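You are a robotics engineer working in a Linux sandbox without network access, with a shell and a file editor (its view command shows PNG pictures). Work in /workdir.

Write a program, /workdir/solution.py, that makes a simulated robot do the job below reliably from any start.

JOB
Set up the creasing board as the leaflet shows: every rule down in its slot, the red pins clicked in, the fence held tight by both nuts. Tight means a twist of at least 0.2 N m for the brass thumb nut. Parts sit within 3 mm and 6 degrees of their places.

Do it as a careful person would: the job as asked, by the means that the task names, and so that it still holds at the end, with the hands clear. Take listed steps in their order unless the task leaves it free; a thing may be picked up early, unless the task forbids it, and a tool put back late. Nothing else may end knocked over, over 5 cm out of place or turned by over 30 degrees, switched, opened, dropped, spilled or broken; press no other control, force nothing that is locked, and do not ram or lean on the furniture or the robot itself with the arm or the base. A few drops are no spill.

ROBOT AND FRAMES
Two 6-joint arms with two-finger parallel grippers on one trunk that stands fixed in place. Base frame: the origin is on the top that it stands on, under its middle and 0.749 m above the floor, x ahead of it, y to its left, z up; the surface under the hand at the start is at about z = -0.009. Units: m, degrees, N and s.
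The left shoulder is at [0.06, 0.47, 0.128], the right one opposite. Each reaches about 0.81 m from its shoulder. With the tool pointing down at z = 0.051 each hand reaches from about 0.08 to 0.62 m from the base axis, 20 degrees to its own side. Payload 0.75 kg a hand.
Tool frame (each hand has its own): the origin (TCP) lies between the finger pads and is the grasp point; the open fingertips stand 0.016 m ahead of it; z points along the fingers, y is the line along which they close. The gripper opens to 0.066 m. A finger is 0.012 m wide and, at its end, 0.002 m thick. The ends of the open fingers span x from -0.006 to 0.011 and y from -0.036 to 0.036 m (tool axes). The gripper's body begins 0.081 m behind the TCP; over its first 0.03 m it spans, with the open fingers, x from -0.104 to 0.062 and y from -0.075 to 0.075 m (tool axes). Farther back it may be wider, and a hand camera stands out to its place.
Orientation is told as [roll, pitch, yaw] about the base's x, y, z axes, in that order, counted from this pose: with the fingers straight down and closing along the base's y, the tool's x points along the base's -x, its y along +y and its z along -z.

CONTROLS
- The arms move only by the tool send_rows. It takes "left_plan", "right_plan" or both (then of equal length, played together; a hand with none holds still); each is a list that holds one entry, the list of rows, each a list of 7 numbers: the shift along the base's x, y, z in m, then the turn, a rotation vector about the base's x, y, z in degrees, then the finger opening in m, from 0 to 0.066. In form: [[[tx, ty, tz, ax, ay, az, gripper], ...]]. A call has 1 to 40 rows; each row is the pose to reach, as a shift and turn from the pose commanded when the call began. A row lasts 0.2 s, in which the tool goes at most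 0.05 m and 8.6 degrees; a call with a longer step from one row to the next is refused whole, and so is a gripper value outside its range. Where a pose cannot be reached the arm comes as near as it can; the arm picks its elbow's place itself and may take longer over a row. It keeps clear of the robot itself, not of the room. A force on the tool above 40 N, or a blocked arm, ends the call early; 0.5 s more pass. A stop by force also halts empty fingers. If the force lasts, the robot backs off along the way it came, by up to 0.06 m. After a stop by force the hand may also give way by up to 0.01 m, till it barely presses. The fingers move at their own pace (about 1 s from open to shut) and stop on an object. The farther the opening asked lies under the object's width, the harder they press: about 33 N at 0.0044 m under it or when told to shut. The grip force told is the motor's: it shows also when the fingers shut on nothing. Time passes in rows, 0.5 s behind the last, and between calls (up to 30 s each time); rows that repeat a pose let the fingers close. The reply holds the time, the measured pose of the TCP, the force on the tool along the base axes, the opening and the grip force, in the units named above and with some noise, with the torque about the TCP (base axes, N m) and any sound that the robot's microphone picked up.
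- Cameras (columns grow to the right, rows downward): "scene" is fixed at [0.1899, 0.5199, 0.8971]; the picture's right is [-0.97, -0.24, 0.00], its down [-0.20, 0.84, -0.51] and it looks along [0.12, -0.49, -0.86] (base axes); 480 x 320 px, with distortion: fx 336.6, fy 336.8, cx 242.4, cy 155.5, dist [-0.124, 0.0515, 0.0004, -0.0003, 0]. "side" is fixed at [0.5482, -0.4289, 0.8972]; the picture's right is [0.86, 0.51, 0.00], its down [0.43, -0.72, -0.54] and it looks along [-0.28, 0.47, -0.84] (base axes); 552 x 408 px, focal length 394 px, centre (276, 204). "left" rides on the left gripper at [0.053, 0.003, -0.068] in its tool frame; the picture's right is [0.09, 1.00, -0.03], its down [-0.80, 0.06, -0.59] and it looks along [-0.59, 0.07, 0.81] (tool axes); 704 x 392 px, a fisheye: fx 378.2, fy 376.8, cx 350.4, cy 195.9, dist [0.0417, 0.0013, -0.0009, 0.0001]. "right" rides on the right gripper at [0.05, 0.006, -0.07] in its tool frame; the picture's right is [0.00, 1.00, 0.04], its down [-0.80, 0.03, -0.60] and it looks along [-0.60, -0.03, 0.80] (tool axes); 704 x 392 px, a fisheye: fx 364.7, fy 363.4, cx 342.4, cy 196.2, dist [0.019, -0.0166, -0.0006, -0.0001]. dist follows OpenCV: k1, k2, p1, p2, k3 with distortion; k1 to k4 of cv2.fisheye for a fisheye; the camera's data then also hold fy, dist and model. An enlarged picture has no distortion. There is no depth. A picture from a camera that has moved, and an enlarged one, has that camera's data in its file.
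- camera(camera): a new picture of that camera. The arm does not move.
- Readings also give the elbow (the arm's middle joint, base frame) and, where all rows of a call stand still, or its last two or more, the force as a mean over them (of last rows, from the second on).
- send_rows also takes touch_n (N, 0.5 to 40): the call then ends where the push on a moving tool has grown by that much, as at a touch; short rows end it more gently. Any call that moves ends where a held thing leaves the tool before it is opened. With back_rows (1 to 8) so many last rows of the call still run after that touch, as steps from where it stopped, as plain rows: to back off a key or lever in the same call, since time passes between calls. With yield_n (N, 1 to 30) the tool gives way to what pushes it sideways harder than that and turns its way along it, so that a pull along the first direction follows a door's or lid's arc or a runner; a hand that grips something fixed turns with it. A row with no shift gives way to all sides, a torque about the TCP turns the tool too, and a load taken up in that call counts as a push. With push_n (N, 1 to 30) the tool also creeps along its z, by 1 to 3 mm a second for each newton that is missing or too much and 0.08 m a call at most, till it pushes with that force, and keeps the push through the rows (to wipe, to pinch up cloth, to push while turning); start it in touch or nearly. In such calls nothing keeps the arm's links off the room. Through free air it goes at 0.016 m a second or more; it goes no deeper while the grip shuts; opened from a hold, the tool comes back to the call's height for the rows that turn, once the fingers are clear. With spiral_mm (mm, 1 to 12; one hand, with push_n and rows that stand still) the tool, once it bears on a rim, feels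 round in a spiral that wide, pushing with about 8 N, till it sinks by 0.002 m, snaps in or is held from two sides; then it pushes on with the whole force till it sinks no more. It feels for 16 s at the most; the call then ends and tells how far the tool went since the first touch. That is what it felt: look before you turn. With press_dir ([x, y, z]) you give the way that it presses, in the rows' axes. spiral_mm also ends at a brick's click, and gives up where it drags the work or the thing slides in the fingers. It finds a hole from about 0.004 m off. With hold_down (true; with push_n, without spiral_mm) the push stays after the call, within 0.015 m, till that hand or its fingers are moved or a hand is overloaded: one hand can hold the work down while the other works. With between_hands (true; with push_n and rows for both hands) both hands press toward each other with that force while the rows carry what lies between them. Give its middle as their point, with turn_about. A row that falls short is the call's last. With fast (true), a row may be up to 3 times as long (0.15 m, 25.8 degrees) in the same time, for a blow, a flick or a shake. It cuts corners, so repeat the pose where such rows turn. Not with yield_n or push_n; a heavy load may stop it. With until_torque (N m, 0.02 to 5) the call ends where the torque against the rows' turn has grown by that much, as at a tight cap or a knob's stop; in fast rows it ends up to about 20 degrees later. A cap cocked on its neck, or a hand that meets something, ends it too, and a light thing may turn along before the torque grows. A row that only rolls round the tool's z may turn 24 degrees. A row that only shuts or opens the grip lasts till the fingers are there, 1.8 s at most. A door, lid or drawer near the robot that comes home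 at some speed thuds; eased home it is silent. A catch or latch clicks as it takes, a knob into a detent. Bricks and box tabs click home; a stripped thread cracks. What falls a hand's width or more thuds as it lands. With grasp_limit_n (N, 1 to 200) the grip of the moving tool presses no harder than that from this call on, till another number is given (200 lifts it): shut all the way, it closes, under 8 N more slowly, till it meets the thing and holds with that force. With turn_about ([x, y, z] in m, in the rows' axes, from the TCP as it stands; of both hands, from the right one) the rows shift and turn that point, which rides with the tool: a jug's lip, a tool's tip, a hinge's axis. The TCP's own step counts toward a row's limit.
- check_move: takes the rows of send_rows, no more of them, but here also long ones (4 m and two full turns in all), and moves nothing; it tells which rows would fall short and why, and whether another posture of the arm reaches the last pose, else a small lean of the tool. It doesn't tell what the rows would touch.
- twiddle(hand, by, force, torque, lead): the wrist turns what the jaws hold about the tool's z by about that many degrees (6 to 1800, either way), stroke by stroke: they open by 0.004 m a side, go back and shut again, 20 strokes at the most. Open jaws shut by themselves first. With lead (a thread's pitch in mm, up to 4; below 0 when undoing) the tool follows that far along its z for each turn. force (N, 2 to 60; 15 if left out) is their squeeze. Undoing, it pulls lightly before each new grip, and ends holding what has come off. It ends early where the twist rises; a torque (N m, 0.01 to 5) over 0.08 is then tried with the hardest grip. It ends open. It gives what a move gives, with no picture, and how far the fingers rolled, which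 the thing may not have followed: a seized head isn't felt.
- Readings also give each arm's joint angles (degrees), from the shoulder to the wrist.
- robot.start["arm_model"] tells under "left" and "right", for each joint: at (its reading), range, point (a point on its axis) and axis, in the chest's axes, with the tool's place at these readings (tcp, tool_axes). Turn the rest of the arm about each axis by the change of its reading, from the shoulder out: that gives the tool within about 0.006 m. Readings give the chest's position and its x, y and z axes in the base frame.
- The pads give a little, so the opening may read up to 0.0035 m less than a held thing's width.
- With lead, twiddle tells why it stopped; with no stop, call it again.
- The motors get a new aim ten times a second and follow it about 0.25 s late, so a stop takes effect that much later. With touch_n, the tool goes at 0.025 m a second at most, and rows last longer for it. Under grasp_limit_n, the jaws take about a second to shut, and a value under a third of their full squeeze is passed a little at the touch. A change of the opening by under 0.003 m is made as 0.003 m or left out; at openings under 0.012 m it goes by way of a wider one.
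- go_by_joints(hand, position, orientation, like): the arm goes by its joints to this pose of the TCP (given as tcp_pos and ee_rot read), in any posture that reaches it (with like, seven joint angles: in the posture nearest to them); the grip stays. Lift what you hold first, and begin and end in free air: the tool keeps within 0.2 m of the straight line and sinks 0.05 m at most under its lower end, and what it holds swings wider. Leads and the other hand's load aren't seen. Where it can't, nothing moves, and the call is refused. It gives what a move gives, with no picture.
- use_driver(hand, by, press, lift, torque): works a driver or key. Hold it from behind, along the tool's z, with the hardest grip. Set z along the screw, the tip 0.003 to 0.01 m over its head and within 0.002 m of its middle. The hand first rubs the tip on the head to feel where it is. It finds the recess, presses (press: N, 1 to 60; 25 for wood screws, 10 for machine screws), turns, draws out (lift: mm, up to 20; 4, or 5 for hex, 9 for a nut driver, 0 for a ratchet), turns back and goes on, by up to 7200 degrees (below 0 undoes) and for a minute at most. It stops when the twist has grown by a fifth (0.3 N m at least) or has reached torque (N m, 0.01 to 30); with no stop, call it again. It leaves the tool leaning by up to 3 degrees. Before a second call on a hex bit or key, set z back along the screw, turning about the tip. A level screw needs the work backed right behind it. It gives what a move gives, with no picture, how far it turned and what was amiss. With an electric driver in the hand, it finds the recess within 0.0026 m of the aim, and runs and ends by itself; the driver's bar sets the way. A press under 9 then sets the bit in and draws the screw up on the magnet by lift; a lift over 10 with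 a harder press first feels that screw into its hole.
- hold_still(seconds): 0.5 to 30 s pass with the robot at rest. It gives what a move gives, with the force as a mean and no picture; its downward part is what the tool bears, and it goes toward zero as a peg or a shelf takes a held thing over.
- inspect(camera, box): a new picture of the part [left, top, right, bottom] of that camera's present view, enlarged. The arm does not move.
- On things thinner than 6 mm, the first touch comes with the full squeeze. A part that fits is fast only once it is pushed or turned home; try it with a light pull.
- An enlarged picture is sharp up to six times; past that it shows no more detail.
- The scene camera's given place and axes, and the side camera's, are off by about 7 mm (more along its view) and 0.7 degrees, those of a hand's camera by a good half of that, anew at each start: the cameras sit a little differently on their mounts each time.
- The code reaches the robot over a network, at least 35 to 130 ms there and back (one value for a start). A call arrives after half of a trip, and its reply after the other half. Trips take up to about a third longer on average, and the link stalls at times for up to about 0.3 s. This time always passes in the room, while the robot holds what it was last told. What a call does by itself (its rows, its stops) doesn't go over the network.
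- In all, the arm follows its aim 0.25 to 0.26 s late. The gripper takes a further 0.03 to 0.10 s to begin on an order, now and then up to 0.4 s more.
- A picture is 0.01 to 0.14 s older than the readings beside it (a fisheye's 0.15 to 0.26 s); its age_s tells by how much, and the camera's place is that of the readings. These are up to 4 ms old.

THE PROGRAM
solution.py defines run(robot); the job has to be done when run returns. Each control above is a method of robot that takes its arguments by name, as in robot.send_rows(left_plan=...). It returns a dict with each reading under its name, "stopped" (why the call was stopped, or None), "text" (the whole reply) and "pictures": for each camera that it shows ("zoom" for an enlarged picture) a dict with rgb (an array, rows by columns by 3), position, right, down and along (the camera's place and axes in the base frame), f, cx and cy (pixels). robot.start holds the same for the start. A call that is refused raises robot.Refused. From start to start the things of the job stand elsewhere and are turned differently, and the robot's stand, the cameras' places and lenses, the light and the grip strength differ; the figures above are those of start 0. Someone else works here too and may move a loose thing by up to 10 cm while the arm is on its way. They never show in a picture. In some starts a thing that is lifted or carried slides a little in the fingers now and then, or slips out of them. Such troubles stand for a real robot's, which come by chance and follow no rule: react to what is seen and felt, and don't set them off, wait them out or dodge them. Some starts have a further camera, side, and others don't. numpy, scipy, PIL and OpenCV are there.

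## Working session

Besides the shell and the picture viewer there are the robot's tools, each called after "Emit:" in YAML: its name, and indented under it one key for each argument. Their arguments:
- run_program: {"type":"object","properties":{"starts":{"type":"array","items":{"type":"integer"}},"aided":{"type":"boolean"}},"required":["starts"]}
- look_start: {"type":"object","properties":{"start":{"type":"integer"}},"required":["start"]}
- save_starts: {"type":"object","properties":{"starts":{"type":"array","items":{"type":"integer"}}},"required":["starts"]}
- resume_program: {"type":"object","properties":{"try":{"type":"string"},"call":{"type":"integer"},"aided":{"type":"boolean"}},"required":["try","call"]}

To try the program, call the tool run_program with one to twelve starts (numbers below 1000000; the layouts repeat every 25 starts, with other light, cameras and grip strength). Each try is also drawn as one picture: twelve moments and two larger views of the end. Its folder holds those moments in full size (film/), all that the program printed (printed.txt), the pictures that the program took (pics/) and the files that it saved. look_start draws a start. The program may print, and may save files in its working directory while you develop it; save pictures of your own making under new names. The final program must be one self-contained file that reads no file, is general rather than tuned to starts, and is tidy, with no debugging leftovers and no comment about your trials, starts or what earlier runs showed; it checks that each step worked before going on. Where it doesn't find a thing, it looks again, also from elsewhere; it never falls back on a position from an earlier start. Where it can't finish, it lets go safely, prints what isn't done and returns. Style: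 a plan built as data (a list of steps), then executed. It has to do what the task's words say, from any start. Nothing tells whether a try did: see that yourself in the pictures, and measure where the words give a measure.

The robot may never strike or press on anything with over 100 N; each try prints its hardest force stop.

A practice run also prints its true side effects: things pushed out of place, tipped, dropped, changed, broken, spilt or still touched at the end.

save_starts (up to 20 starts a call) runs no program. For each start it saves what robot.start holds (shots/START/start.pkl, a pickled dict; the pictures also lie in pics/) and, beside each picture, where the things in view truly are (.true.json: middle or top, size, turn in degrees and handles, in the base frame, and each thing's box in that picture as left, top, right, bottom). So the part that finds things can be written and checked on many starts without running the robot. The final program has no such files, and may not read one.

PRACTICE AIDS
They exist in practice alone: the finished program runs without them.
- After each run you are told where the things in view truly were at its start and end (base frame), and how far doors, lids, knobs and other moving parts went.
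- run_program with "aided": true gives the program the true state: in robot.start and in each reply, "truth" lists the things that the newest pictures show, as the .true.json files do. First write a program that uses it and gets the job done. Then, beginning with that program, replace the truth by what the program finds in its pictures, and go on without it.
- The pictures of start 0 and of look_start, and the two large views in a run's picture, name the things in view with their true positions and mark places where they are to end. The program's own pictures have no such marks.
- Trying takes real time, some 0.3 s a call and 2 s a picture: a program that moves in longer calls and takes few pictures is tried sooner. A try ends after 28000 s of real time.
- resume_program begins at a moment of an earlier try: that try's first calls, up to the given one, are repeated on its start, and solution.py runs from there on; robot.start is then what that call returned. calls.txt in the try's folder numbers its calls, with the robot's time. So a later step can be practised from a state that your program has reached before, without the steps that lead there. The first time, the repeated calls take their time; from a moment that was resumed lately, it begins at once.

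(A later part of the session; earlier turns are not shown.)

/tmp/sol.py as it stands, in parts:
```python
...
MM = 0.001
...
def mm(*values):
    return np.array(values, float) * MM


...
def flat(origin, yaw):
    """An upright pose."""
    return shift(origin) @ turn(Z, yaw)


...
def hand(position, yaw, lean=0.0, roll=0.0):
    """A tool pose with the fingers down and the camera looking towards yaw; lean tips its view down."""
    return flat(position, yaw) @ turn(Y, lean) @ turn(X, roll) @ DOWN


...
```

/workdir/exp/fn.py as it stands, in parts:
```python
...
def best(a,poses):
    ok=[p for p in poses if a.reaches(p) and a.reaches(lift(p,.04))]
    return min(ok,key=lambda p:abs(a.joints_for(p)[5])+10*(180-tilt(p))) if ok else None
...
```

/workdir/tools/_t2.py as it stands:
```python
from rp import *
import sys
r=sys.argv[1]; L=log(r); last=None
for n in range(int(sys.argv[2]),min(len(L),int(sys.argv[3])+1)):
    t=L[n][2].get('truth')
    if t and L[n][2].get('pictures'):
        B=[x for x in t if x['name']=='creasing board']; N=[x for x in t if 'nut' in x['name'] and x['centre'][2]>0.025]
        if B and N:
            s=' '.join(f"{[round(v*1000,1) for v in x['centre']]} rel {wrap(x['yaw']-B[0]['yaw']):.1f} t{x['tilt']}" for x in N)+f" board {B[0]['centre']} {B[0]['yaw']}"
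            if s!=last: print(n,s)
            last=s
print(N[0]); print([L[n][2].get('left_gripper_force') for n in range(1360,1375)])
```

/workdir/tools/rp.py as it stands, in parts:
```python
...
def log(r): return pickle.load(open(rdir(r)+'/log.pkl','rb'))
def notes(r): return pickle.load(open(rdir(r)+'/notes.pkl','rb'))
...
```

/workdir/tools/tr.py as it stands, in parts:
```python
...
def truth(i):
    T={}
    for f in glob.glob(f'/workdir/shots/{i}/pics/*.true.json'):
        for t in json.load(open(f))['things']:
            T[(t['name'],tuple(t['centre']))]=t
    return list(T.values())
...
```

```bash
cd /workdir && ls runs/028_start14 runs/028_start14/film; cat tools/tru.py tools/show.py tools/shw.py tools/resume.py build.py
```

```text
runs/028_start14:
calls.txt
dbg.txt
film
film.png
log.pkl
notes.pkl
pics
printed.txt
solution.py

runs/028_start14/film:
00_0s.png
01_53s.png
02_125s.png
03_194s.png
04_304s.png
05_470s.png
06_718s.png
07_887s.png
08_1094s.png
09_1352s.png
10_1764s.png
11_2083s.png
"""tru.py run first last word..: true poses at the pictures"""
import sys; sys.path.insert(0,'/workdir/tools')
from rp import *
r=sys.argv[1]; L=log(r); last=None
for n in range(int(sys.argv[2]),min(len(L),int(sys.argv[3])+1)):
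    t=L[n][2].get('truth')
    if t and L[n][2].get('pictures'):
        s=' '.join(f"{x['name'][:9]}{[round(v*1000) for v in x['centre']]} y{x.get('yaw')} t{x.get('tilt')}" for x in t if any(w in x['name'] for w in sys.argv[4:]))
        if s!=last: print(n,s)
        last=s
"""show.py run first last [cols scale]: montage of the pictures taken in calls first..last"""
import sys; sys.path.insert(0,'/workdir/tools')
from rp import *
r=sys.argv[1]; ns=[n for n in picmap(r) if int(sys.argv[2])<=n<=int(sys.argv[3])]
ims=[cv2.putText(up(img(r,n)),str(n),(10,690),0,1.6,(255,255,0),3) for n in ns]
cols=int(sys.argv[4]) if len(sys.argv)>4 else min(5,len(ims))
mont(ims,cols,'/workdir/v/a.png',float(sys.argv[5]) if len(sys.argv)>5 else min(0.6,1.9/cols))
"""shw.py cols scale run:n,n,n run:n.. : montage of given pictures"""
import sys; sys.path.insert(0,'/workdir/tools')
from rp import *
ims=[]
for a in sys.argv[3:]:
    r,ns=a.split(':')
    for n in map(int,ns.split(',')): ims.append(cv2.putText(up(img(r,n)),f'{r.split("start")[-1]}:{n}',(10,690),0,1.6,(255,255,0),3))
mont(ims,int(sys.argv[1]),'/workdir/v/a.png',float(sys.argv[2]))
"""resume.py exp/x.py run call : builds a dev solution.py whose resumed(robot) gives a Bench as it was at that call"""
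import sys; sys.path.insert(0,'/workdir/tools')
from rp import *
import base64
exp,r,call=sys.argv[1],sys.argv[2],int(sys.argv[3])
L=log(r); N=[n for n in notes(r) if n['n']<=call]
A={h:Arm(Replay(r),h) for h in('left','right')}; C={h:a.chain.forward(a.aim) for h,a in A.items()}; O={h:OPEN for h in A}; K={h:False for h in A}
for name,k,rep in L[1:call+1]:
    if 'left_tcp_pos' not in rep: continue
    for h,a in A.items():
        a.read(rep)
        if name=='go_by_joints' and k['hand']==h: o=k['orientation']; C[h]=hand(k['position'],o[2],o[1],o[0]); K[h]=True
        elif name=='send_rows' and h+'_plan' in k:
            row=k[h+'_plan'][0][-1]; P=twist(np.r_[0,0,0,row[3:6]])@C[h]; P[:3,3]=C[h][:3,3]+row[:3]; O[h]=row[6]; K[h]=False
            C[h]=a.chain.forward(a.joints) if rep['stopped'] else P
c=[n for n in N if 'errors' in n][-1]
start=dict(L[0][2]); start['pictures']={n:{a:b for a,b in p.items() if a!='rgb'} for n,p in start['pictures'].items()}; start.pop('truth',0)
def last(key,default=None): return ([n[key] for n in N if key in n] or [default])[-1]
S=dict(start=start,errors=c['errors'],board=last('board'),holder=last('holder'),table=c['board'][2,3]-0.018,foot=last('foot'),aims=[A[h].chain.inverse(C[h]) for h in A],openings=list(O.values()),parked=list(K.values()),stiction=last('stiction'),balance=last('balance'),home=last('holder_home',last('holder')),filled=last('filled',[]),stock=last('stock'))
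pre=f'''
import pickle as _p, base64 as _b
_S=_p.loads(_b.b64decode({base64.b64encode(pickle.dumps(S))!r}))
def resumed(robot):
    now=robot.start; robot.start=_S['start']; robot.log[0]=('start',{{}},_S['start']); bench=Bench(robot)
    if 'left_tcp_pos' not in now: now=robot.hold_still(seconds=0.5)
    for i,a in enumerate(bench.arms):
        a.errors=_S['errors'][i]; a.aim=_S['aims'][i]; a.opening=_S['openings'][i]; a.parked=_S['parked'][i]; a.finger_margin=3; a.read(now)
        if _S['stiction'] is not None: a.stiction=_S['stiction'][i]
    bench.board=Block("board",BOARD_HALF,SLOTS,board_edges,_S['board']); bench.holder=Block("rule holder",HOLDER_HALF,HOLDER_SLOTS,holder_edges,_S['holder'])
    if _S['balance'] is not None:
        for a,b in zip(bench.arms,_S['balance']): a.balance=b
    bench.holder_home=_S['home']; bench.filled=[(RULE_PLACES + PIN_PLACES + [FENCE_PLACE] + NUT_PLACES)[i] for i in _S['filled']]; bench.fastened=list(bench.filled)
    if _S['stock'] is not None: bench.stock=[HOLDER_PLACES[i] for i in _S['stock']]
    note(balance=[a.balance for a in bench.arms],holder_home=_S['home'],holder=_S['holder'],filled=_S['filled'])
    bench.table=_S['table']; bench.leaflet_foot=_S['foot']
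    note(errors=_S['errors'],board=_S['board'],foot=_S['foot'],stiction=_S['stiction'])
    return bench
'''
open('/tmp/exp_resumed.py','w').write(pre+open(exp).read())
s=source('/tmp/exp_resumed.py'); compile(s,'solution.py','exec'); open('/workdir/solution.py','w').write(s); print('ok',len(s.splitlines()))
"""build.py [exp/x.py] -> dev solution.py ; build.py final -> clean solution.py"""
import sys,glob,re
def source(exp=None,final=False):
    s='\n\n'.join(open(f).read() for f in sorted(glob.glob('/workdir/src/*.py')))
    if final: return ''.join(l for l in s.splitlines(True) if not re.match(r'\s*(dbg|note)\(',l) and '#dev' not in l)
    return s+('\n\n'+open(exp).read() if exp else '')+open('/workdir/tools/dev.py').read()
if __name__=='__main__':
    a=sys.argv[1] if len(sys.argv)>1 else None
    s=source(final=True) if a=='final' else source(a)
    compile(s,'solution.py','exec'); open('/workdir/solution.py','w').write(s); print(len(s.splitlines()),'lines')
```

```bash
cd /workdir/tools && for a in "21 1380 1480" "6 1190 1270" "15 1380 1452" "1 1440 1504" "10 1490 1595"; do set -- $a; echo "== $1"; python3 _t2.py 028_start$1 $2 $3 | head -n -2 | cut -c1-130; done; grep -v creep ../runs/028_start10/dbg.txt | awk '$1>=120 && $1<=215' | cut -c1-150
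```

```text
== 21
1398 [477.0, 9.0, 38.0] rel -21.0 t0 board [0.379, 0.076, 0.018] -94.0
1419 [477.0, 9.0, 38.0] rel -29.0 t0 board [0.379, 0.076, 0.018] -94.0
1449 [477.0, 9.0, 38.0] rel -40.0 t0 board [0.379, 0.076, 0.018] -94.0
1474 [477.0, 9.0, 38.0] rel -43.0 t0 board [0.379, 0.076, 0.018] -94.0
== 6
1204 [464.0, 39.0, 43.0] rel -114.0 t0 board [0.368, 0.108, 0.022] -95.0
1233 [464.0, 39.0, 43.0] rel -119.0 t0 board [0.368, 0.108, 0.022] -95.0
1266 [464.0, 39.0, 43.0] rel -122.0 t0 board [0.368, 0.108, 0.022] -95.0
== 15
1398 [466.0, -21.0, 34.0] rel 3.0 t0 board [0.374, 0.054, 0.013] -99.0
1422 [466.0, -21.0, 34.0] rel -1.0 t0 board [0.374, 0.054, 0.013] -99.0
1448 [466.0, -21.0, 34.0] rel -3.0 t0 board [0.374, 0.054, 0.013] -99.0
== 1
1454 [443.0, -6.0, 36.0] rel 23.0 t0 board [0.341, 0.054, 0.015] -90.0
1479 [443.0, -6.0, 36.0] rel 15.0 t0 board [0.341, 0.054, 0.015] -90.0
1500 [443.0, -6.0, 36.0] rel 14.0 t0 board [0.341, 0.054, 0.015] -90.0
== 10
1507 [460.0, -22.0, 41.0] rel 36.0 t0 board [0.364, 0.047, 0.02] -95.0
1527 [460.0, -22.0, 41.0] rel 34.0 t0 board [0.364, 0.047, 0.02] -95.0
1564 [460.0, -22.0, 41.0] rel 30.0 t0 board [0.364, 0.047, 0.02] -95.0
1589 [460.0, -22.0, 41.0] rel 29.0 t0 board [0.364, 0.047, 0.02] -95.0
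 120 crest long rule 17.714224 0.70 [ 0.2  -0.75 -1.5 ]
 120 height long rule 0.00
 120 STEP long rule
 122 track rule holder 71 0.73 [-3.81 -2.95  0.26 -0.   -0.    0.16]
 138 leads long rule [(0.66, array([ 348.66, -453.2 ,   10.31]))]
 142 stereo long rule [0.09 0.24 0.21] 0.17 [ 355.5  -496.59   -1.92] tilt 90.00
 144 leads long rule [(0.71, array([ 365.41, -441.86,   10.31]))]
 148 stereo long rule [0.38 0.06 0.24] 0.24 [ 370.76 -493.12    7.48] tilt 89.33
 150 leads long rule [(0.89, array([ 231.05, -444.82,   10.31])), (0.21, array([ 324.92, -435.44,   10.31]))]
 154 stereo long rule [0.32 0.11 0.1 ] 0.15 [ 347.62 -486.93   20.06] tilt 91.03
 158 stereo long rule [0.45 0.43 0.37] 0.26 [ 277.96 -496.06   77.48] tilt 90.90
 160 leads long rule []
 162 leads long rule []
 164 leads long rule []
 166 leads long rule [(0.82, array([ 244.39, -596.98,   10.31]))]
 170 stereo long rule [0.25 0.3  0.15] 0.27 [ 336.44 -526.34  -86.28] tilt 91.67
 174 leads long rule [(0.56, array([361.26, 551.82,  10.31]))]
 178 stereo long rule [0.54 0.54 0.11] 0.38 [363.19 625.1   26.42] tilt 106.79
 180 leads long rule [(0.73, array([439.85, 551.12,  10.31]))]
 184 stereo long rule [ 0.33  0.17 -0.01] 0.20 [417.87 624.33  41.32] tilt 90.17
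 186 leads long rule []
 188 leads long rule []
 190 leads long rule [(0.11, array([563.03, 125.53,  10.31]))]
 194 stereo long rule [0.1  0.23 0.09] 0.28 [ 868.95   70.34 -232.32] tilt 90.73
 196 leads long rule []
 198 leads long rule []
 202 TROUBLE no loose long rule is to be seen
 209 track rule holder 65 0.66 [-0.12 -0.12 -0.21 -0.    0.01 -0.  ]
 209 rediscover rule holder 98 1.00 [275.02 315.43  13.77] -104.01
 211 track rule holder 96 1.00 [-0.08  0.25 -0.13 -0.03  0.02  0.02]
 215 crest long rule 23.06522 0.30 [ 1.8 -1.5 -1.5]
 215 height long rule inf
 215 leg 1.46 left 0 place
```

```bash
cd /workdir/tools && python3 - <<'E'
from rp import *
L=log('028_start14')
for t in L[0][2]['truth']: print(t)
print(L[0][2].keys())
print(L[0][2]['arm_model']['right'])
E
```

```text
dict_keys(['stopped', 'text', 'clock', 'left_tcp_pos', 'left_ee_rot', 'left_ft_force', 'left_ft_torque', 'left_grip_width', 'left_gripper_force', 'left_joint angles', 'left_elbow', 'right_tcp_pos', 'right_ee_rot', 'right_ft_force', 'right_ft_torque', 'right_grip_width', 'right_gripper_force', 'right_joint angles', 'right_elbow', 'chest position', 'chest axes', 'truth', 'pictures', 'arm_model'])
{'at': [54.13, 27.38, 0.0, 55.37, 0.06, 98.38, 53.79], 'range': [[-175.0, 175.0], [-104.0, 70.0], [0.0, 0.0], [2.0, 178.0], [-175.0, 175.0], [-105.0, 126.0], [-175.0, 175.0]], 'point': [[0.06, -0.47, -0.048], [0.06, -0.47, 0.0], [0.06, -0.47, 0.0], [0.1718, -0.3154, 0.239], [0.2881, -0.1546, 0.2643], [0.3462, -0.0742, 0.2769], [0.3449, -0.0758, 0.1722]], 'axis': [[0.0, 0.0, 1.0], [-0.8103, 0.586, 0.0], [0.0, 0.0, 0.0], [-0.8103, 0.586, 0.0], [0.5813, 0.8038, 0.1262], [-0.8104, 0.5859, 0.001], [-0.0123, -0.0153, -0.9998]], 'slides': [False, False, False, False, False, False, False], 'tcp': [0.3438, -0.0773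, 0.0772], 'tool_axes': [[-0.9999, -0.0051, 0.0116], [-0.0053, 0.9999, -0.0152], [-0.0115, -0.0153, -0.9998]]}
```

```bash
cd /workdir/tools && cat ../exp/base.py; python3 shw.py 3 0.7 028_start14:1260,1262,1264; grep -v creep ../runs/028_start10/dbg.txt | awk '$1>=55 && $1<=122' | cut -c1-150
```

```text
def experiment(robot):
    bench=Bench(robot); arm=bench.arms[0]
    bench.arms[1].park(); s=arm.chain.shoulder
    arm.jump([s[0]+0.27,s[1]-0.08,0.16],-16,0); C=arm.chain.forward(arm.aim); rng=np.random.default_rng(1)
    for k in range(330):
        bearing,z,yaw,lean=rng.uniform([-60,0.01,-140,-32],[10,0.13,150,36])
        lo,hi=0.07,0.262; ts=[]
        for _ in range(6):
            r=(lo+hi)/2
            Ps=[flat(s*[1,1,0],bearing)@hand([rr,0,zz],yaw,lean) for rr,zz in ((0.32,0.14),(r,z))]
            t=robot.check_move(left_plan=[[[*difference(P,C).tolist(),0.03] for P in Ps]])['text']; ts.append((r,t))
            if "body" in t: lo=r
            else: hi=r
        note(probe=(bearing,z,yaw,lean,hi),ts=ts)
  62 rediscover rule holder 90 0.99 [261.09 322.65  14.33] -104.13
  64 track rule holder 100 1.00 [-0.51  0.5  -0.74 -0.01  0.01 -0.03]
  68 crest long rule 27.309572 0.10 [ 1.4   0.   -0.75]
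  68 STEP long rule
  70 track rule holder 100 1.00 [-0.08 -0.07  0.09 -0.02  0.01 -0.01]
  74 crest long rule 27.449572 -0.10 [ 1.4   0.   -0.75]
  74 height long rule inf
  74 leg 1.62 left 0 place
  76 crest long rule 28.1715 -2.80 [ 1.4  14.25  6.  ]
  86 close 1.10 [-1.34 -0.21 -0.43 -0.   -0.36 -0.07]
  86 slide [16. -8.  0.]
  98 track board 74 0.95 [ 0.   -0.08 -0.19 -0.01  0.01 -0.03]
 110 INSERT long rule 0 0.32
 116 track board 268 0.82 [ 0.27  0.38  0.27  0.01 -0.03  0.03]
 120 crest long rule 17.714224 0.70 [ 0.2  -0.75 -1.5 ]
 120 height long rule 0.00
 120 STEP long rule
 122 track rule holder 71 0.73 [-3.81 -2.95  0.26 -0.   -0.    0.16]
```

View /workdir/v/a.png

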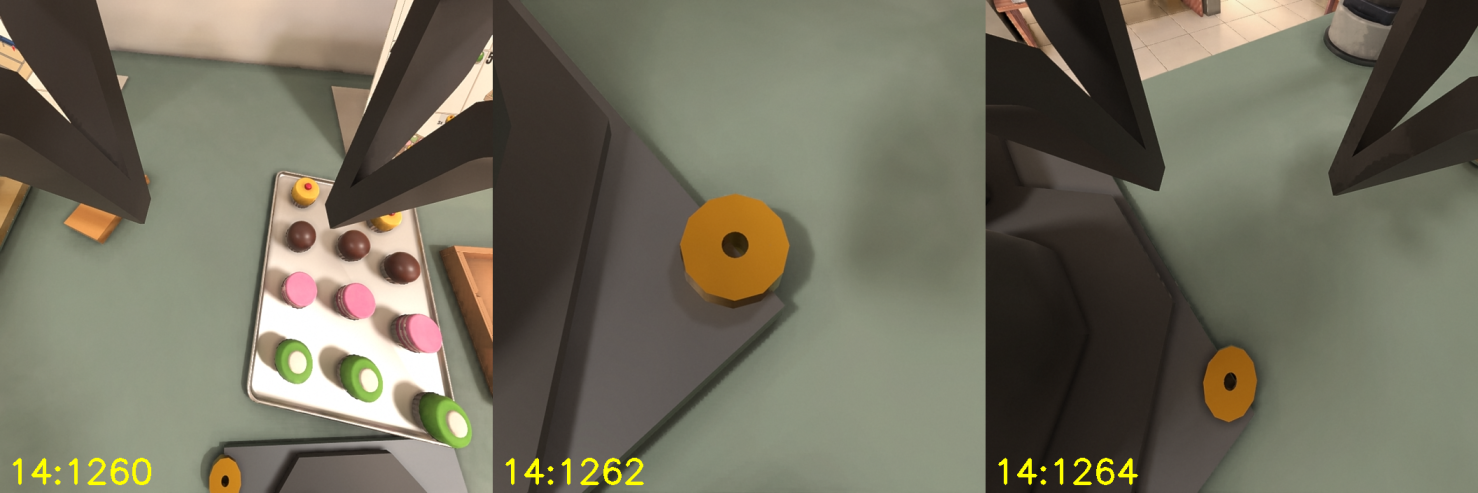

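```bash
cd /workdir/tools && python3 - <<'E'
from rp import *
import glob
for d in sorted(glob.glob('/workdir/runs/*/notes.pkl')):
    N=pickle.load(open(d,'rb')); P=[n for n in N if 'probe' in n]
    if P: print(d,len(P)); Q=P
A=np.array([n['probe'] for n in Q]); A[:,[1,4]]*=1000
np.set_printoptions(suppress=True,precision=0,linewidth=200)
B=A[A[:,1]<55]; B=B[np.argsort(B[:,4])]
print('bearing z yaw lean r'); 
for i in range(0,len(B),4): print(*B[i:i+4])
print(set(t[:200] for n in Q[:6] for r,t in n['ts']))
E
```

```text
/workdir/runs/024_start14/notes.pkl 330
bearing z yaw lean r
[-42.  23. -13.  23. 121.] [-34.  26.  -8.  35. 121.] [-46.  46.  -6.  22. 121.] [-42.  22.  -2.  11. 124.]
[  6.  38.  -0.  19. 124.] [  7.  35.  -1.  31. 124.] [ -6.  44.  -3.   7. 124.] [ -7.  44.   1.  35. 127.]
[-15.  54.  23.  30. 130.] [-24.  25.  12.   5. 133.] [-32.  35. -17.  17. 133.] [-45.  27. 145. -32. 133.]
[-25.  35. -14.  27. 133.] [-29.  23.  18.  10. 136.] [-59.  46. 150. -14. 136.] [-46.  52.  18.  -3. 142.]
[-17.  40. -24.  32. 142.] [-19.  19.  40.  19. 145.] [-23.  47. -25.  32. 145.] [-32.  52. 142. -20. 145.]
[ -7.  29. -35.  26. 145.] [ -9.  26. -45.  32. 148.] [-43.  50.  28.  36. 148.] [-30.  43.  49.  32. 151.]
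[-46.  48. 145.   3. 151.] [-21.  48. 145.  -6. 154.] [  7.  53. -56.  17. 154.] [-30.  43. -40.  36. 154.]
[  3.  43. 146.  -5. 154.] [ -1.  17. -28.   6. 154.] [  7.  20. -49.  17. 157.] [-23.  12. 134. -22. 157.]
[ -4.  42. -58.  24. 160.] [ -3.  51.  18. -19. 160.] [-10.  48.  61.   5. 160.] [-57.  38.  22.  -3. 160.]
[-56.  55. 111. -11. 160.] [-40.  48. -49.   7. 160.] [  3.  22. -31.  -1. 163.] [-54.  48. -66.  19. 163.]
[-11.  26.  55.  13. 163.] [ -4.  44. -74.  20. 163.] [-39.  42. -42.   1. 163.] [ -2.  45. -71.  11. 163.]
[ -2.  44. -78.  11. 163.] [-27.  21.  43.  10. 163.] [-41.  11.  47.  17. 163.] [-36.  39. 118. -27. 166.]
[  -7.   51. -102.   -6.  166.] [-23.  28. 140.  -5. 166.] [   3.   13. -137.  -10.  166.] [ -17.   41. -105.  -30.  166.]
[-49.  22. -38.  -8. 166.] [-53.  44. 137.  13. 169.] [ -0.  48. -80.   1. 169.] [ -8.  54. -54.  -6. 169.]
[-10.  36. -47.   5. 169.] [ -17.   15. -113.  -18.  169.] [   1.   34. -110.   -5.  169.] [ -0.  37. -92.  30. 169.]
[ -29.   54. -108.  -18.  169.] [-29.  46. -47.  -1. 169.] [-52.  29.  62.  24. 169.] [-16.  52.  95. -23. 169.]
[-26.  49.  88. -28. 172.] [ -3.  38.  92.  12. 172.] [ -52.   53. -113.    9.  172.] [ -8.  25.  94.  25. 172.]
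[-35.  20. -33. -10. 172.] [ -19.   55. -106.    4.  172.] [-38.  52. -85.  33. 172.] [-37.  48.  90. -10. 172.]
[-24.  46. -89.   1. 172.] [-55.  20. -61.   7. 172.] [  1.  26.  90.  14. 172.] [ -2.  18.  99. -21. 172.]
[ -7.  29. -82. -13. 172.] [-23.  17.  35. -15. 175.] [  -5.   34. -135.   11.  175.] [ -7.  53.  80. -29. 175.]
[-58.  32.  56.   7. 175.] [-14.  39.  83. -18. 175.] [-57.  31. -84.   5. 175.] [-25.  32.  98.  -9. 175.]
[-12.  36. -38.  -6. 175.] [-24.  32. -71.  16. 175.] [-13.  28.  79.   8. 175.] [-31.  54. 100.  33. 175.]
[-49.  13. 111. -10. 175.] [-31.  14. -88. -12. 178.] [-37.  37. -82.   0. 178.] [-22.  55.  78. -23. 178.]
[ -6.  23. 134.  14. 178.] [-59.  20. -77.  -4. 178.] [-22.  13.  79.   5. 178.] [-35.  36. -89. -27. 178.]
[-27.  21.  22. -11. 178.] [-49.  22. -36. -17. 178.] [-58.  27. -54.  -9. 178.] [-26.  16. 103.  18. 181.]
[ -35.   37. -107.    6.  181.] [-23.  29. -60.  -3. 181.] [-43.  14.  83.  33. 181.] [-22.  54. 111.  30. 181.]
[   0.   47. -129.   20.  181.] [ -4.  50. -41. -24. 181.] [-30.  12. -62.  -6. 184.] [-57.  23.  10. -15. 184.]
[ -25.   15. -110.    4.  184.] [ -46.   21. -100.   31.  184.] [-32.  11. -64.  -3. 184.] [ -29.   32. -129.   20.  187.]
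[-44.  30. -39. -26. 187.] [ 10.  39. -66. -27. 187.] [-34.  48.  60. -20. 187.] [-17.  13. 135.  12. 187.]
[-43.  36. -44. -23. 187.] [  -5.   40. -118.   33.  190.] [-30.  13. -91.  19. 190.] [-44.  21. 123.  19. 190.]
[-42.  42. -56. -25. 193.] [-46.  42. 116.  31. 193.] [  8.  11. -14. -13. 193.] [ -2.  16. 100.  23. 193.]
[ -55.   18. -114.   25.  196.] [-39.  14. 134.  19. 196.] [-14.  15.  -0. -19. 199.] [-48.  19. 113.  27. 202.]
[ -58.   14. -127.   27.  202.] [ -0.  19.  10. -30. 202.] [-34.  17.  46. -29. 205.] [  -2.   17. -113.   33.  205.]
[  6.  12. 111.  33. 205.] [-34.  12. -13. -29. 211.] [-25.  19. 131.  33. 211.] [-55.  29. 142.  30. 220.]
[-52.  25. 143.  24. 220.] [-42.  37. 146.  30. 223.]
{"left hand would fall short: row 2 (row 2: the arm would meet the robot's body; short by 0.008 m and 0.0 degrees; no clear posture reaches the last pose from here; it does with the tool turned by [-9.0", "left hand would fall short: row 2 (row 2: the arm would meet the robot's body; short by 0.005 m and 0.0 degrees; no clear posture reaches the last pose from here; it does with the tool turned by [7.0,", "left hand would fall short: row 2 (row 2: the arm would meet the robot's body; short by 0.017 m and 0.0 degrees; no clear posture reaches the last pose from here; it does with the tool turned by [8.0,", "left hand would fall short: row 2 (row 2: the arm would meet the robot's body; short by 0.004 m and 0.0 degrees; no clear posture reaches the last pose from here; it does with the tool turned by [-11.", 'every row is in reach', "left hand would fall short: row 2 (row 2: the arm would meet the robot's body; short by 0.048 m and 0.0 degrees; no clear posture reaches the last pose from here)", "left hand would fall short: row 2 (row 2: the arm would meet the robot's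 body; short by 0.024 m and 0.0 degrees; no clear posture reaches the last pose from here)", "left hand would fall short: row 2 (row 2: the arm would meet the robot's body; short by 0.014 m and 0.0 degrees; no clear posture reaches the last pose from here)", "left hand would fall short: row 2 (row 2: the arm would meet the robot's body; short by 0.012 m and 0.0 degrees; no clear posture reaches the last pose from here)", "left hand would fall short: row 2 (row 2: the arm would meet the robot's body; short by 0.018 m and 0.0 degrees; no clear posture reaches the last pose from here; it does with the tool turned by [14.0", "left hand would fall short: row 2 (row 2: the arm would meet the robot's body; short by 0.006 m and 0.0 degrees; no clear posture reaches the last pose from here; it does with the tool turned by [-3.0", "left hand would fall short: row 2 (row 2: the arm would meet the robot's body; short by 0.007 m and 0.0 degrees; no clear posture reaches the last pose from here; it does with the tool turned by [7.0,", "left hand would fall short: row 2 (row 2: the arm would meet the robot's body; short by 0.005 m and 0.0 degrees; no clear posture reaches the last pose from here; it does with the tool turned by [10.0", "left hand would fall short: row 2 (row 2: the arm would meet the robot's body; short by 0.008 m and 0.0 degrees; no clear posture reaches the last pose from here; it does with the tool turned by [10.0", "left hand would fall short: row 2 (row 2: the arm would meet the robot's body; short by 0.005 m and 0.0 degrees; no clear posture reaches the last pose from here)", "left hand would fall short: row 2 (row 2: the arm would meet the robot's body; short by 0.009 m and 0.0 degrees; no clear posture reaches the last pose from here; it does with the tool turned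 by [-3.0", "left hand would fall short: row 2 (row 2: the arm would meet the robot's body; short by 0.01 m and 0.0 degrees; no clear posture reaches the last pose from here)"}
```

```bash
cd /workdir/tools && cat > _b.py <<'E'
from rp import *
from scipy.optimize import least_squares
Q=[n for n in notes('024_start14') if 'probe' in n]
A=np.array([n['probe'] for n in Q]); 
other=[any(('body' not in t and 'in reach' not in t) for r,t in n['ts']) for n in Q]
print(len(A),sum(other),(A[:,4]<0.075).sum())
A=A[(A[:,4]>0.075)]
rs=np.arange(0.07,0.262,0.002)
T=np.array([flat(0*X,b)@hand([0,0,z],yaw,lean) for b,z,yaw,lean,r in A]); U=np.c_[np.cos(np.radians(A[:,0])),np.sin(np.radians(A[:,0]))]
def need(pt,R,h):
    # least radius at which the point keeps R from the segment (axis, z<=h)
    P=T[:,:3,:3]@pt+T[:,:3,3]; a=(P[:,:2]*U).sum(1); t2=(P[:,:2]**2).sum(1)-a*a; dz=np.maximum(P[:,2]-h,0)
    return np.sqrt(np.maximum(R*R-t2-dz*dz,1e-8))-a
def model(p,parts=False):
    h=p[0]; out=[]
    for x,y,z,R in p[1:].reshape(-1,4):
        out+= [np.maximum(need(mm(x,y,z),R*MM,h*MM),need(mm(x,-y,z),R*MM,h*MM))]
    return np.array(out) if parts else np.max(out,0)
np.set_printoptions(suppress=True,precision=1,linewidth=200)
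for p0 in ([80,0,0,0,120,0,50,-70,125],[80,0,0,0,120,0,50,-70,125,0,0,-120,140],[80,0,20,0,120,0,50,-70,125,0,0,-150,140,-60,0,-100,130]):
    r=least_squares(lambda p:(model(p)-A[:,4]+0.0015)*1000,np.array(p0,float),loss='soft_l1',f_scale=2)
    e=r.fun; print(r.x,'res',np.percentile(e,[1,5,25,50,75,95,99]),np.bincount(model(r.x,True).argmax(0)))
    for lo in range(-60,10,10): m=(A[:,0]>=lo)&(A[:,0]<lo+10); print(lo,round(np.median(e[m]),1),end='; ')
    print()
bad=abs(e)>6; print(np.c_[A[bad]*[1,1000,1,1,1000],e[bad]])
E
python3 _b.py
```

```text
330 1 3
[ 19.4  52.5 -79.9  12.   69.6  -0.5  28.8 -42.9 159.8] res [-31.3 -20.8  -5.3  -0.1   5.8  15.2  21.3] [ 28 299]
-60 -0.3; -50 -0.0; -40 -1.0; -30 -1.6; -20 3.1; -10 0.6; 0 -0.0; 
[  25.3    7.9  -23.2   -2.9  124.4   -1.    35.1  -49.   155.3    4.3    1.4 -121.9  144.4] res [-31.3 -19.9  -6.1   0.1   5.4  14.5  20.2] [ 94 233]
-60 -0.7; -50 0.1; -40 -0.8; -30 -1.3; -20 2.8; -10 0.8; 0 -0.5; 
[  22.9    7.9  -24.8   -1.1  124.3    0.6   38.3  -42.1  150.7   20.6   23.6 -102.   154.9  -66.7   37.5 -118.6  137.3] res [-23.4 -15.3  -5.4  -0.2   5.2  14.2  20.6] [ 96 207  14  10]
-60 -1.0; -50 0.7; -40 -0.7; -30 -1.7; -20 3.5; -10 1.2; 0 -1.5; 
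[[ -21.5   13.3   78.5    4.6  178.     7.2]
 [ -36.9  104.6  -52.1   -1.2  103.    15.3]
 [   7.3   97.    17.   -13.2  130.   -15.6]
 [ -16.4  103.2   37.8   30.4   97.    13.7]
 [ -57.2   73.4   -6.8  -27.8  142.     8.4]
 [ -15.1  112.3   32.   -14.3  100.     7. ]
 [  -1.2   71.1    8.2   19.2  130.    -7.5]
 [ -49.6  108.4   58.2   21.5  106.     6.3]
 [ -46.6  106.3  -84.5  -26.5  112.    18.1]
 [  -0.1  113.4  114.2    0.1   97.     9. ]
 [  -1.5   43.8  -77.6   11.5  163.    10.4]
 [ -12.9  120.3   99.8   28.2  100.     8.7]
 [  -1.8   17.5   99.4  -20.8  172.    10. ]
 [ -33.7   48.    60.5  -19.9  187.    -8.9]
 [ -52.6   86.   -29.7   17.3  133.    -9.5]
 [ -42.   101.6   62.4  -23.3  148.    -9.9]
 [ -33.7   60.5   52.8   -1.   166.    -7.3]
 [ -18.9  110.8   70.7   -7.2  100.    16.1]
 [   8.   103.    89.4   19.6  112.    17.8]
 [ -24.6  104.2  -54.4   20.3  100.    16. ]
 [ -39.3  111.6 -103.9   17.9  106.    13.4]
 [ -23.5   47.1  -25.3   32.   145.    -8.2]
 [ -58.8   46.4  149.7  -14.2  136.     6.2]
 [   0.3   97.9   34.5  -12.4  136.   -12.3]
 [ -22.2  102.9   13.5    9.6  112.    -7. ]
 [ -56.8   31.   -84.4    4.5  175.     6.3]
 [ -13.   111.4  132.2  -30.5   91.    11.5]
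 [ -41.8   41.7  -56.4  -25.4  193.    -9.9]
 [  -8.1   88.1   35.9  -29.7  142.     9. ]
 [ -29.9   92.2  -94.7   -5.8  154.   -13.4]
 [ -58.6   19.8  -77.2   -3.8  178.     7. ]
 [  -2.2   17.4 -113.    33.5  205.   -11.8]
 [   4.9   84.7 -106.2  -24.3  151.    -8.4]
 [ -57.8  106.9   88.2   30.2  106.    20.6]
 [ -55.4  125.7   47.3   32.4   91.    -6.8]
 [ -35.5  100.6 -121.   -20.7  139.   -23.5]
 [ -40.6   76.    21.6    1.9  139.   -11.2]
 [ -30.3   79.1  140.3   -0.9  145.    -9.9]
 [ -14.6   80.2 -121.1  -28.5  148.   -12.7]
 [ -45.2   26.5  145.3  -31.8  133.    10.2]
 [ -34.4   17.    45.6  -28.8  205.    -6.9]
 [  -7.8   25.2   93.8   24.5  172.    13.1]
 [ -47.6   85.2  -82.9  -15.4  157.    -6.1]
 [ -45.1  103.4  -59.4   30.1  106.    10.1]
 [   4.7   89.7  -93.4   -1.9  151.    -7.4]
 [ -29.2   85.9  -29.5   13.9  142.   -18. ]
 [ -51.4  125.9   60.5   24.6   97.    -8.1]
 [ -42.5   22.1   -1.8   11.5  124.    10.7]
 [ -17.    14.6 -113.4  -17.7  169.     7. ]
 [   9.4   97.2  111.7  -28.6  145.   -19.3]
 [ -12.3   62.8  -19.2   16.2  139.    -7.8]
 [ -38.4   71.6  -64.4   -5.4  166.    -8.3]
 [ -26.9  106.    46.5    6.2   94.    20.7]
 [   0.9   33.7 -109.8   -5.2  169.     7.1]
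 [  -9.9   76.8  -17.3   30.4  139.   -16.9]
 [  -0.1   36.5  -91.7   30.3  169.    12. ]
 [ -10.3   96.8   93.5  -13.6  148.   -12.1]
 [ -16.1  106.3  117.6   29.6  115.    20.5]
 [   2.4   60.3  -63.2  -30.6  184.    -6.9]
 [ -38.2   73.8  -34.7   28.   145.   -14.2]
 [   1.1   26.3   89.6   13.9  172.    11.4]
 [  -9.8   48.4   61.1    4.6  160.     6.7]
 [   2.1   98.   -21.7    1.   130.   -16. ]
 [ -27.   114.6 -100.    -3.2  100.     7.5]
 [ -31.    92.4  -44.5    9.3  148.   -23. ]
 [   7.6  129.1 -127.7   24.2  109.   -10.8]
 [ -47.6  108.7  -52.9   11.2  100.    12.8]
 [ -23.8   25.4   12.2    4.9  133.    12.4]
 [ -33.1   70.5  129.8  -16.2  154.   -13.3]
 [ -15.8  127.7   72.3   24.5   94.    -7.2]
 [ -11.7   36.2  -38.1   -5.9  175.    -8.5]
 [  -0.1   61.9 -138.9  -17.6  151.   -11.7]
 [  -6.8   29.   -82.1  -12.6  172.    11.8]
 [ -17.4  110.4  -76.5    8.8  103.    10.5]
 [ -42.4   23.3  -13.5   22.9  121.    15.1]
 [ -43.6  111.9   66.4  -18.3  109.    11.1]
 [ -15.8  108.4  130.5  -21.    91.    13.6]
 [  -2.5  103.1  -69.3  -12.   136.    -6.2]
 [ -17.8   86.8  -14.6   28.3  136.   -20.8]
 [  -3.7   44.2  -73.8   20.5  163.     6.9]
 [ -10.6  113.6  -97.6   26.6  112.     7.2]
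 [ -29.7   42.8  -40.5   35.6  154.   -11.3]
 [   6.9   20.   -48.6   16.9  157.     7.3]
 [ -48.2   19.   112.6   27.1  202.   -11.2]
 [ -27.7   92.6  110.2   -5.4  154.   -18.4]
 [ -10.2  100.6 -117.4  -22.6  136.   -18.1]
 [ -28.8   23.2   17.6   10.5  136.     9.8]
 [ -19.3   18.6   40.3   19.2  145.    12.5]
 [   3.9  126.6   66.4   27.3   94.    -6.3]
 [ -41.    89.8  128.6  -29.   151.   -30.3]
 [  -2.5   38.4   92.3   11.7  172.     7.4]
 [  -3.9   58.1   -9.4   30.9  133.    -6.1]
 [ -49.7  126.8  -63.    28.7   97.   -10.3]
 [   5.2  105.   -27.8   26.3   91.    15.1]
 [ -59.3   66.8   30.9   28.4  145.   -12.3]
 [ -26.    16.4  103.3   18.4  181.     7.5]
 [   8.    10.9  -13.7  -12.7  193.   -14.4]
 [ -52.5   98.2  -41.   -29.4  130.    12.5]
 [ -11.3   25.6   55.2   12.5  163.     6.2]
 [ -31.    14.1  -87.5  -12.4  178.     9.1]
 [ -57.1   23.    10.4  -14.8  184.   -10.3]
 [ -40.    99.   107.9   26.6  115.    26.9]
 [ -34.1   95.2  107.2  -21.7  154.   -22.6]
 [ -27.    92.5  -41.7   31.   151.   -30. ]
 [ -43.2   49.9   28.    35.9  148.   -11.3]
 [ -39.    66.2   42.    14.5  151.   -11.5]
 [ -45.1   81.4   17.8   12.8  136.   -13.9]
 [ -52.    25.2  142.9   23.8  220.    -6.2]
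 [  -7.2   87.    22.4   14.2  133.   -12.6]
 [ -59.2   86.7  -72.8   33.   151.   -11.2]
 [   4.5  103.8 -105.5  -17.3  109.    12.8]
 [ -32.9  115.7  -43.1   -0.5   97.     7.8]
 [ -44.2  109.    38.7    2.8   91.    19.1]
 [ -34.1   25.6   -7.5   35.1  121.    11.2]
 [ -18.3   79.2  147.1   28.2  148.     6.6]
 [ -27.6  110.9   -8.2    8.9   79.    15.7]
 [  -2.    44.8  -70.9   11.4  163.     7.4]
 [ -37.4   82.8  -66.9    5.9  157.   -12.3]
 [   5.6   12.3  111.    33.4  205.   -11.2]
 [ -43.7   58.4  -60.2  -28.4  184.    -6.9]
 [ -16.5   85.4  149.8    8.9  139.    -8.6]
 [   2.    88.7  125.7   -7.9  139.    -8.1]
 [ -56.8   37.8   21.7   -3.2  160.    -6.5]
 [ -45.7   46.3   -6.2   22.3  121.     8.9]
 [ -14.1   14.9   -0.4  -19.4  199.   -14.4]
 [  -0.2  116.2   20.9   18.1   82.    10.3]
 [ -11.9  108.   -59.1  -16.4  103.    20.8]
 [   4.8  107.1  -14.7   20.1   85.    14.6]
 [ -46.    41.6  116.4   31.3  193.    -7.4]
 [ -24.7  122.3  -80.6  -22.7   97.     7.5]
 [ -31.3   72.3  -30.8    0.9  145.    -9. ]
 [ -12.8  105.1 -125.    -6.    97.    14.4]
 [ -57.3   71.5   26.2    9.2  145.   -13.9]
 [ -27.2  129.2   63.1  -28.1  112.   -16.4]
 [ -19.6   88.3  -20.9   18.6  139.   -20.7]
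 [ -54.2   87.3   23.4   18.3  139.   -18.9]
 [ -21.3   91.9   88.     4.9  151.    -9.6]
 [ -15.3  109.3   46.6   13.3   97.    13.4]
 [  -0.2   18.8   10.4  -30.2  202.     7.5]
 [ -25.7   94.3  111.6  -24.7  154.   -24.8]
 [ -27.1   20.6   21.5  -10.7  178.    -8.6]
 [  -1.2   66.2  -92.8   27.4  160.     6.6]
 [ -35.4  100.    86.5  -30.8  151.   -12.2]
 [ -48.7   22.2  -37.7   -7.8  166.     6.4]
 [ -33.6  115.    81.2   -0.4  100.     9.4]
 [   6.9  117.1  -10.6   -3.    76.    14.9]
 [ -55.2   98.3  138.7   14.7  121.     6.7]
 [   3.5  114.4   47.4    3.5   94.    12.6]]
```

```bash
cd /workdir/tools && cat > _b.py <<'E'
from rp import *
from scipy.optimize import least_squares
Q=[n for n in notes('024_start14') if 'probe' in n]
A=np.array([n['probe'] for n in Q]); A=A[(A[:,4]>0.075)&(A[:,1]<0.09)]
T=np.array([flat(0*X,b)@hand([r-0.0015,0,z],yaw,lean) for b,z,yaw,lean,r in A])
def model(p,parts=False):
    out=[]
    for x0,x1,y,z,R in p.reshape(-1,5):
        pts=np.array([mm(x,s*y,z) for x in (x0,x1) for s in (-1,-.5,0,.5,1)])
        out.append(norm((np.einsum('nij,kj->nki',T[:,:3,:3],pts)+T[:,None,:3,3])[...,:2],axis=2).min(1)*1000-R)
    return np.array(out) if parts else np.min(out,0)
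np.set_printoptions(suppress=True,precision=1,linewidth=200)
for p0 in ([-5,5,55,0,115,-5,5,30,-120,140],[-5,5,55,0,115,-25,25,55,-70,115,-5,5,10,-150,140]):
    r=least_squares(model,np.array(p0,float),loss='soft_l1',f_scale=2)
    e=r.fun; print(r.x,'res',np.percentile(e,[0,1,5,25,50,75,95,99,100]),np.bincount(model(r.x,True).argmin(0)))
    for lo in range(-60,10,10): m=(A[:,0]>=lo)&(A[:,0]<lo+10); print(lo,round(np.median(e[m]),1),end='; ')
    print()
bad=np.argsort(-abs(e))[:14]; print(np.c_[A[bad]*[1,1000,1,1,1000],e[bad]])
E
python3 _b.py
```

```text
[-17.9  22.4  47.7   9.2 101.2 -23.   21.1  57.6 -71.8 111.6] res [-46.7 -35.3 -17.1  -6.3  -0.1   4.8  19.3  37.7  42.2] [ 54 163]
-60 0.4; -50 -1.1; -40 1.0; -30 2.5; -20 3.1; -10 -2.1; 0 -2.7; 
[  -2.9    6.5   41.2   -1.8  120.   -22.5   21.1   57.8  -72.4  111.4  -15.     2.2    0.1 -137.3  130.3] res [-70.9 -45.6 -16.8  -6.4   0.1   4.8  16.9  29.6  33.3] [ 58 147  12]
-60 0.5; -50 -1.3; -40 1.6; -30 2.3; -20 3.1; -10 -3.0; 0 -2.9; 
[[-33.7  84.8   4.6 -29.5 130.  -70.9]
 [-57.2  73.4  -6.8 -27.8 142.  -54.9]
 [ -8.1  88.1  35.9 -29.7 142.  -46.9]
 [-18.3  79.2 147.1  28.2 148.  -39.1]
 [-52.   25.2 142.9  23.8 220.   33.3]
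 [-42.3  37.3 145.8  29.5 223.   30.8]
 [  8.   10.9 -13.7 -12.7 193.   29.9]
 [-46.   87.8 -63.  -18.9 154.  -29.2]
 [-55.   28.7 142.1  30.1 220.   28. ]
 [-50.4  76.7  26.4 -23.1 151.  -27.9]
 [-16.5  85.4 149.8   8.9 139.  -25.2]
 [  2.   88.7 125.7  -7.9 139.  -24.8]
 [  5.6  12.3 111.   33.4 205.   21.5]
 [ -3.   66.  -60.8 -12.5 160.  -21. ]]
```

```bash
cd /workdir/tools && cat > _b.py <<'E'
from rp import *
from scipy.optimize import least_squares
Q=[n for n in notes('024_start14') if 'probe' in n]
A=np.array([n['probe'] for n in Q]); A=A[(A[:,4]>0.075)&(A[:,1]<0.095)]
T=np.array([flat(0*X,b)@hand([r-0.0015,0,z],yaw,lean) for b,z,yaw,lean,r in A])
def model(p,parts=False):
    out=[]; R0,h=p[:2]
    for x0,x1,y,z0,z1,R in p[2:].reshape(-1,6):
        pts=np.array([mm(x,s*y,z) for x in (x0,x1) for s in (-1,-.5,0,.5,1) for z in np.linspace(z0,z1,25)])
        P=(np.einsum('nij,kj->nki',T[:,:3,:3],pts)+T[:,None,:3,3])*1000
        a,b=norm(P[...,:2],axis=2)-R0,P[...,2]-h
        out.append((np.hypot(a.clip(0),b.clip(0))+np.minimum(np.maximum(a,b),0)).min(1)-R)
    return np.array(out) if parts else np.min(out,0)
np.set_printoptions(suppress=True,precision=1,linewidth=200)
rng=np.random.default_rng(0); best=None
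for k in range(10):
    p0=np.array([105,80,-5,5,50,10,-70,8,-25,25,55,-70,-150,8.])+rng.normal(size=14)*8
    r=least_squares(model,p0,loss='soft_l1',f_scale=2,max_nfev=60)
    if best is None or r.cost<best.cost: best=r
r=best;e=r.fun; print(r.x,'res',np.percentile(e,[0,1,5,25,50,75,95,99,100]),np.bincount(model(r.x,True).argmin(0)))
bad=np.argsort(-abs(e))[:10]; print(np.c_[A[bad]*[1,1000,1,1,1000],e[bad]])
E
python3 _b.py
```

```text
[ 156.3  128.5   -4.7    7.4   38.5   -0.9 -121.5  -37.   -16.6   11.7   43.   -54.5 -238.4  -25. ] res [-11.6  -9.6  -7.9  -2.9   0.2   2.9   9.9  15.3  17.9] [ 99 126]
[[   8.    10.9  -13.7  -12.7  193.    17.9]
 [ -14.1   14.9   -0.4  -19.4  199.    16.8]
 [   5.6   12.3  111.    33.4  205.    15.7]
 [  -1.7   16.2  100.    23.3  193.    14.4]
 [ -52.    25.2  142.9   23.8  220.    14.3]
 [ -30.5   13.1  -91.3   19.   190.    14.2]
 [ -57.1   23.    10.4  -14.8  184.    13.4]
 [ -42.3   37.3  145.8   29.5  223.    13.2]
 [  -2.2   17.4 -113.    33.5  205.    13. ]
 [ -58.8   69.2  141.8  -12.6  133.   -11.6]]
```

```bash
cd /workdir/tools && cat offline.py tr.py; python3 - <<'E'
from tr import truth
import json
for k,v in (truth(14).items() if hasattr(truth(14),'items') else enumerate(truth(14))): print(k,{a:b for a,b in v.items() if a!='box'} if isinstance(v,dict) else v)
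E
for s in 10 15 13; do grep -B6 -A14 "no longer" ../runs/028_start$s/dbg.txt | grep stereo; done
```

```text
"""offline.py starts..: planner on the true layouts"""
import sys; sys.path.insert(0,'/workdir/tools')
import rp
from rp import *
from tr import truth
rp.ECHO=False
def make(i):
    T=truth(i); S=pickle.load(open(f'/workdir/shots/{i}/start.pkl','rb')); b=Bench(type('R',(),dict(start=S)))
    B=[t for t in T if t['name']=='creasing board']
    if not B: return None,T
    b.table=B[0]['foot_top_z'][0]; b.board.pose=flat([*B[0]['centre'][:2],b.table+0.018],B[0]['yaw'])
    return b,T
def route(b,place,pose):
    s=''
    for _ in range(4):
        try: g,arm,hold,target=next_leg(b,place,pose,[])
        except Trouble as e: return s+'FAIL'
        s+=f'{arm.side[0]}{rp._LINES[-1].split()[2][:-3]}'
        while hold.takes and best_seat(b,arm,hold,target)[0]==np.inf:
            arm.load=Load(target,hold,inv(hold.tool))
            try: o,hold=meeting(b,arm)
            except Exception: return s+'NOMEET'
            finally: arm.load=None
            arm=b.other(arm); s+='h'
        if target is place: return s
        pose=b.board.pose@target.pose; s+='>'
        if place.kind is PIN and tilt(pose)<60: pose=lifted(pose@turn(Y,50),-0.008)
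    return s+'LOOP'
if __name__=='__main__':
  for i in map(int,sys.argv[1:]):
    b,T=make(i); t0=time.time()
    if b is None: print(i,'no board'); continue
    out=[]
    for name,places in (('long creasing rule',RULE_PLACES[:2]),('medium creasing rule',RULE_PLACES[2:4]),('short creasing rule',RULE_PLACES[4:]),('red side pin',PIN_PLACES),('blue fence bar',[FENCE_PLACE]),('brass thumb nut',NUT_PLACES)):
        things=[t for t in T if t['name']==name]; H=[t for t in T if 'rule' in t['name']]; hc=np.mean([t['centre'] for t in H],0) if H else mm(300,350,0)
        for place,t in zip(sorted(places,key=lambda p:-norm((b.board.pose@p.pose)[:3,3]-hc)),things):
            P=flat(t['centre'],t['yaw'])@turn(X,90 if t['tilt']==90 else 0)
            d=base_distance(b,P)
            if d<0.186: P=shift((0.186-d)*unit((P[:3,3]-b.arms[0].chain.shoulder)*[1,1,0]))@P
            out.append(route(b,place,P))
            if place.kind is NUT:
                _,a,h,sw=best_stroke(b,b.board.pose@place.pose); out[-1]+=f'[{a.side[0]}{LEANS[NUT.holds.index(h)]}:{sw}]'
            b.filled.append(place)
        out.append('|')
    print(i,' '.join(out),round(time.time()-t0),flush=True)
import json,glob
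def truth(i):
    T={}
    for f in glob.glob(f'/workdir/shots/{i}/pics/*.true.json'):
        for t in json.load(open(f))['things']:
            T[(t['name'],tuple(t['centre']))]=t
    return list(T.values())
if __name__=='__main__':
  for i in range(25):
    print('---',i)
    T=truth(i)
    s=''
    for t in sorted(T,key=lambda t:t['name']):
        if 'creasing rule' in t['name']: continue
        s+=f"{t['name'].split()[-2][:5]}{t['name'].split()[-1]} {t['centre']} y{t['yaw']:.0f} t{t['tilt']}; "
    print(s)
    print([ (t['name'][0],t['size'][0],t['tilt']) for t in T if 'creasing rule' in t['name']], [t['size'] for t in T if t['name'] in('creasing board','slotted rule holder')])
 622 stereo red pin [0.61 1.72] 0.84 [ 347.65 -276.5     5.84] tilt 90.20
 644 stereo red pin [0.66 1.73] 0.85 [ 305.08 -313.72    5.72] tilt 90.75
 472 stereo red pin [0.62 1.63] 0.74 [ 493.52 -133.87   -2.46] tilt 89.15
 494 stereo red pin [0.54 1.81] 0.92 [ 427.45 -127.18   -2.14] tilt 89.59
 545 stereo red pin [0.56 1.62] 0.72 [462.52 -42.42  -1.12] tilt 91.22
 567 stereo red pin [0.62 1.6 ] 0.73 [501.63 -86.31  -0.59] tilt 90.12
```

```bash
cd /workdir/tools && ls ../shots | head -40 | tr '\n' ' '; ls ../shots/14 ../shots/14/pics; python3 - <<'E'
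from tr import truth
for i in (0,2,14): 
  print(i)
  for v in truth(i):
    if 'rule' not in v['name'] or 'holder' in v['name']: print({a:b for a,b in v.items() if a not in('box',)})
E
grep -l "no longer" ../runs/*/dbg.txt
```

```text
0 1 10 11 12 13 14 15 16 17 18 19 2 20 21 22 23 24 25 26 27 28 3 39 4 5 50 6 7 8 9 ../shots/14:
pics
start.pkl

../shots/14/pics:
000_left.json
000_left.png
000_right.json
000_right.png
000_scene.json
000_scene.png
000_side.json
000_side.png
0
{'name': 'creasing board', 'centre': [0.354, -0.014, 0.014], 'size': [0.27, 0.25, 0.045], 'yaw': -94.0, 'tilt': 0, 'foot_top_z': [-0.009, 0.036]}
{'name': 'blue fence bar', 'centre': [0.282, -0.182, 0.0], 'size': [0.2, 0.024, 0.018], 'yaw': -12.0, 'tilt': 0, 'foot_top_z': [-0.009, 0.009]}
{'name': 'red side pin', 'centre': [0.314, -0.332, -0.002], 'size': [0.014, 0.014, 0.03], 'yaw': 112.0, 'tilt': 90, 'foot_top_z': [-0.009, 0.005]}
{'name': 'brass thumb nut', 'centre': [0.245, -0.269, -0.002], 'size': [0.027, 0.027, 0.014], 'yaw': 118.0, 'tilt': 0, 'foot_top_z': [-0.009, 0.005]}
{'name': 'red side pin', 'centre': [0.443, -0.234, -0.002], 'size': [0.014, 0.014, 0.03], 'yaw': 112.0, 'tilt': 90, 'foot_top_z': [-0.009, 0.005]}
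{'name': 'brass thumb nut', 'centre': [0.353, -0.331, -0.002], 'size': [0.027, 0.027, 0.014], 'yaw': -168.0, 'tilt': 0, 'foot_top_z': [-0.009, 0.005]}
{'name': 'slotted rule holder', 'centre': [0.303, 0.287, -0.001], 'size': [0.18, 0.17, 0.016], 'yaw': -93.0, 'tilt': 0, 'foot_top_z': [-0.009, 0.007]}
{'name': 'pin holder', 'centre': [0.373, -0.257, 0.0], 'size': [0.05, 0.1, 0.018], 'yaw': -93.0, 'tilt': 180, 'foot_top_z': [-0.009, 0.009]}
2
14
../runs/020_start0/dbg.txt
../runs/028_start10/dbg.txt
../runs/028_start13/dbg.txt
../runs/028_start14/dbg.txt
../runs/028_start15/dbg.txt
```

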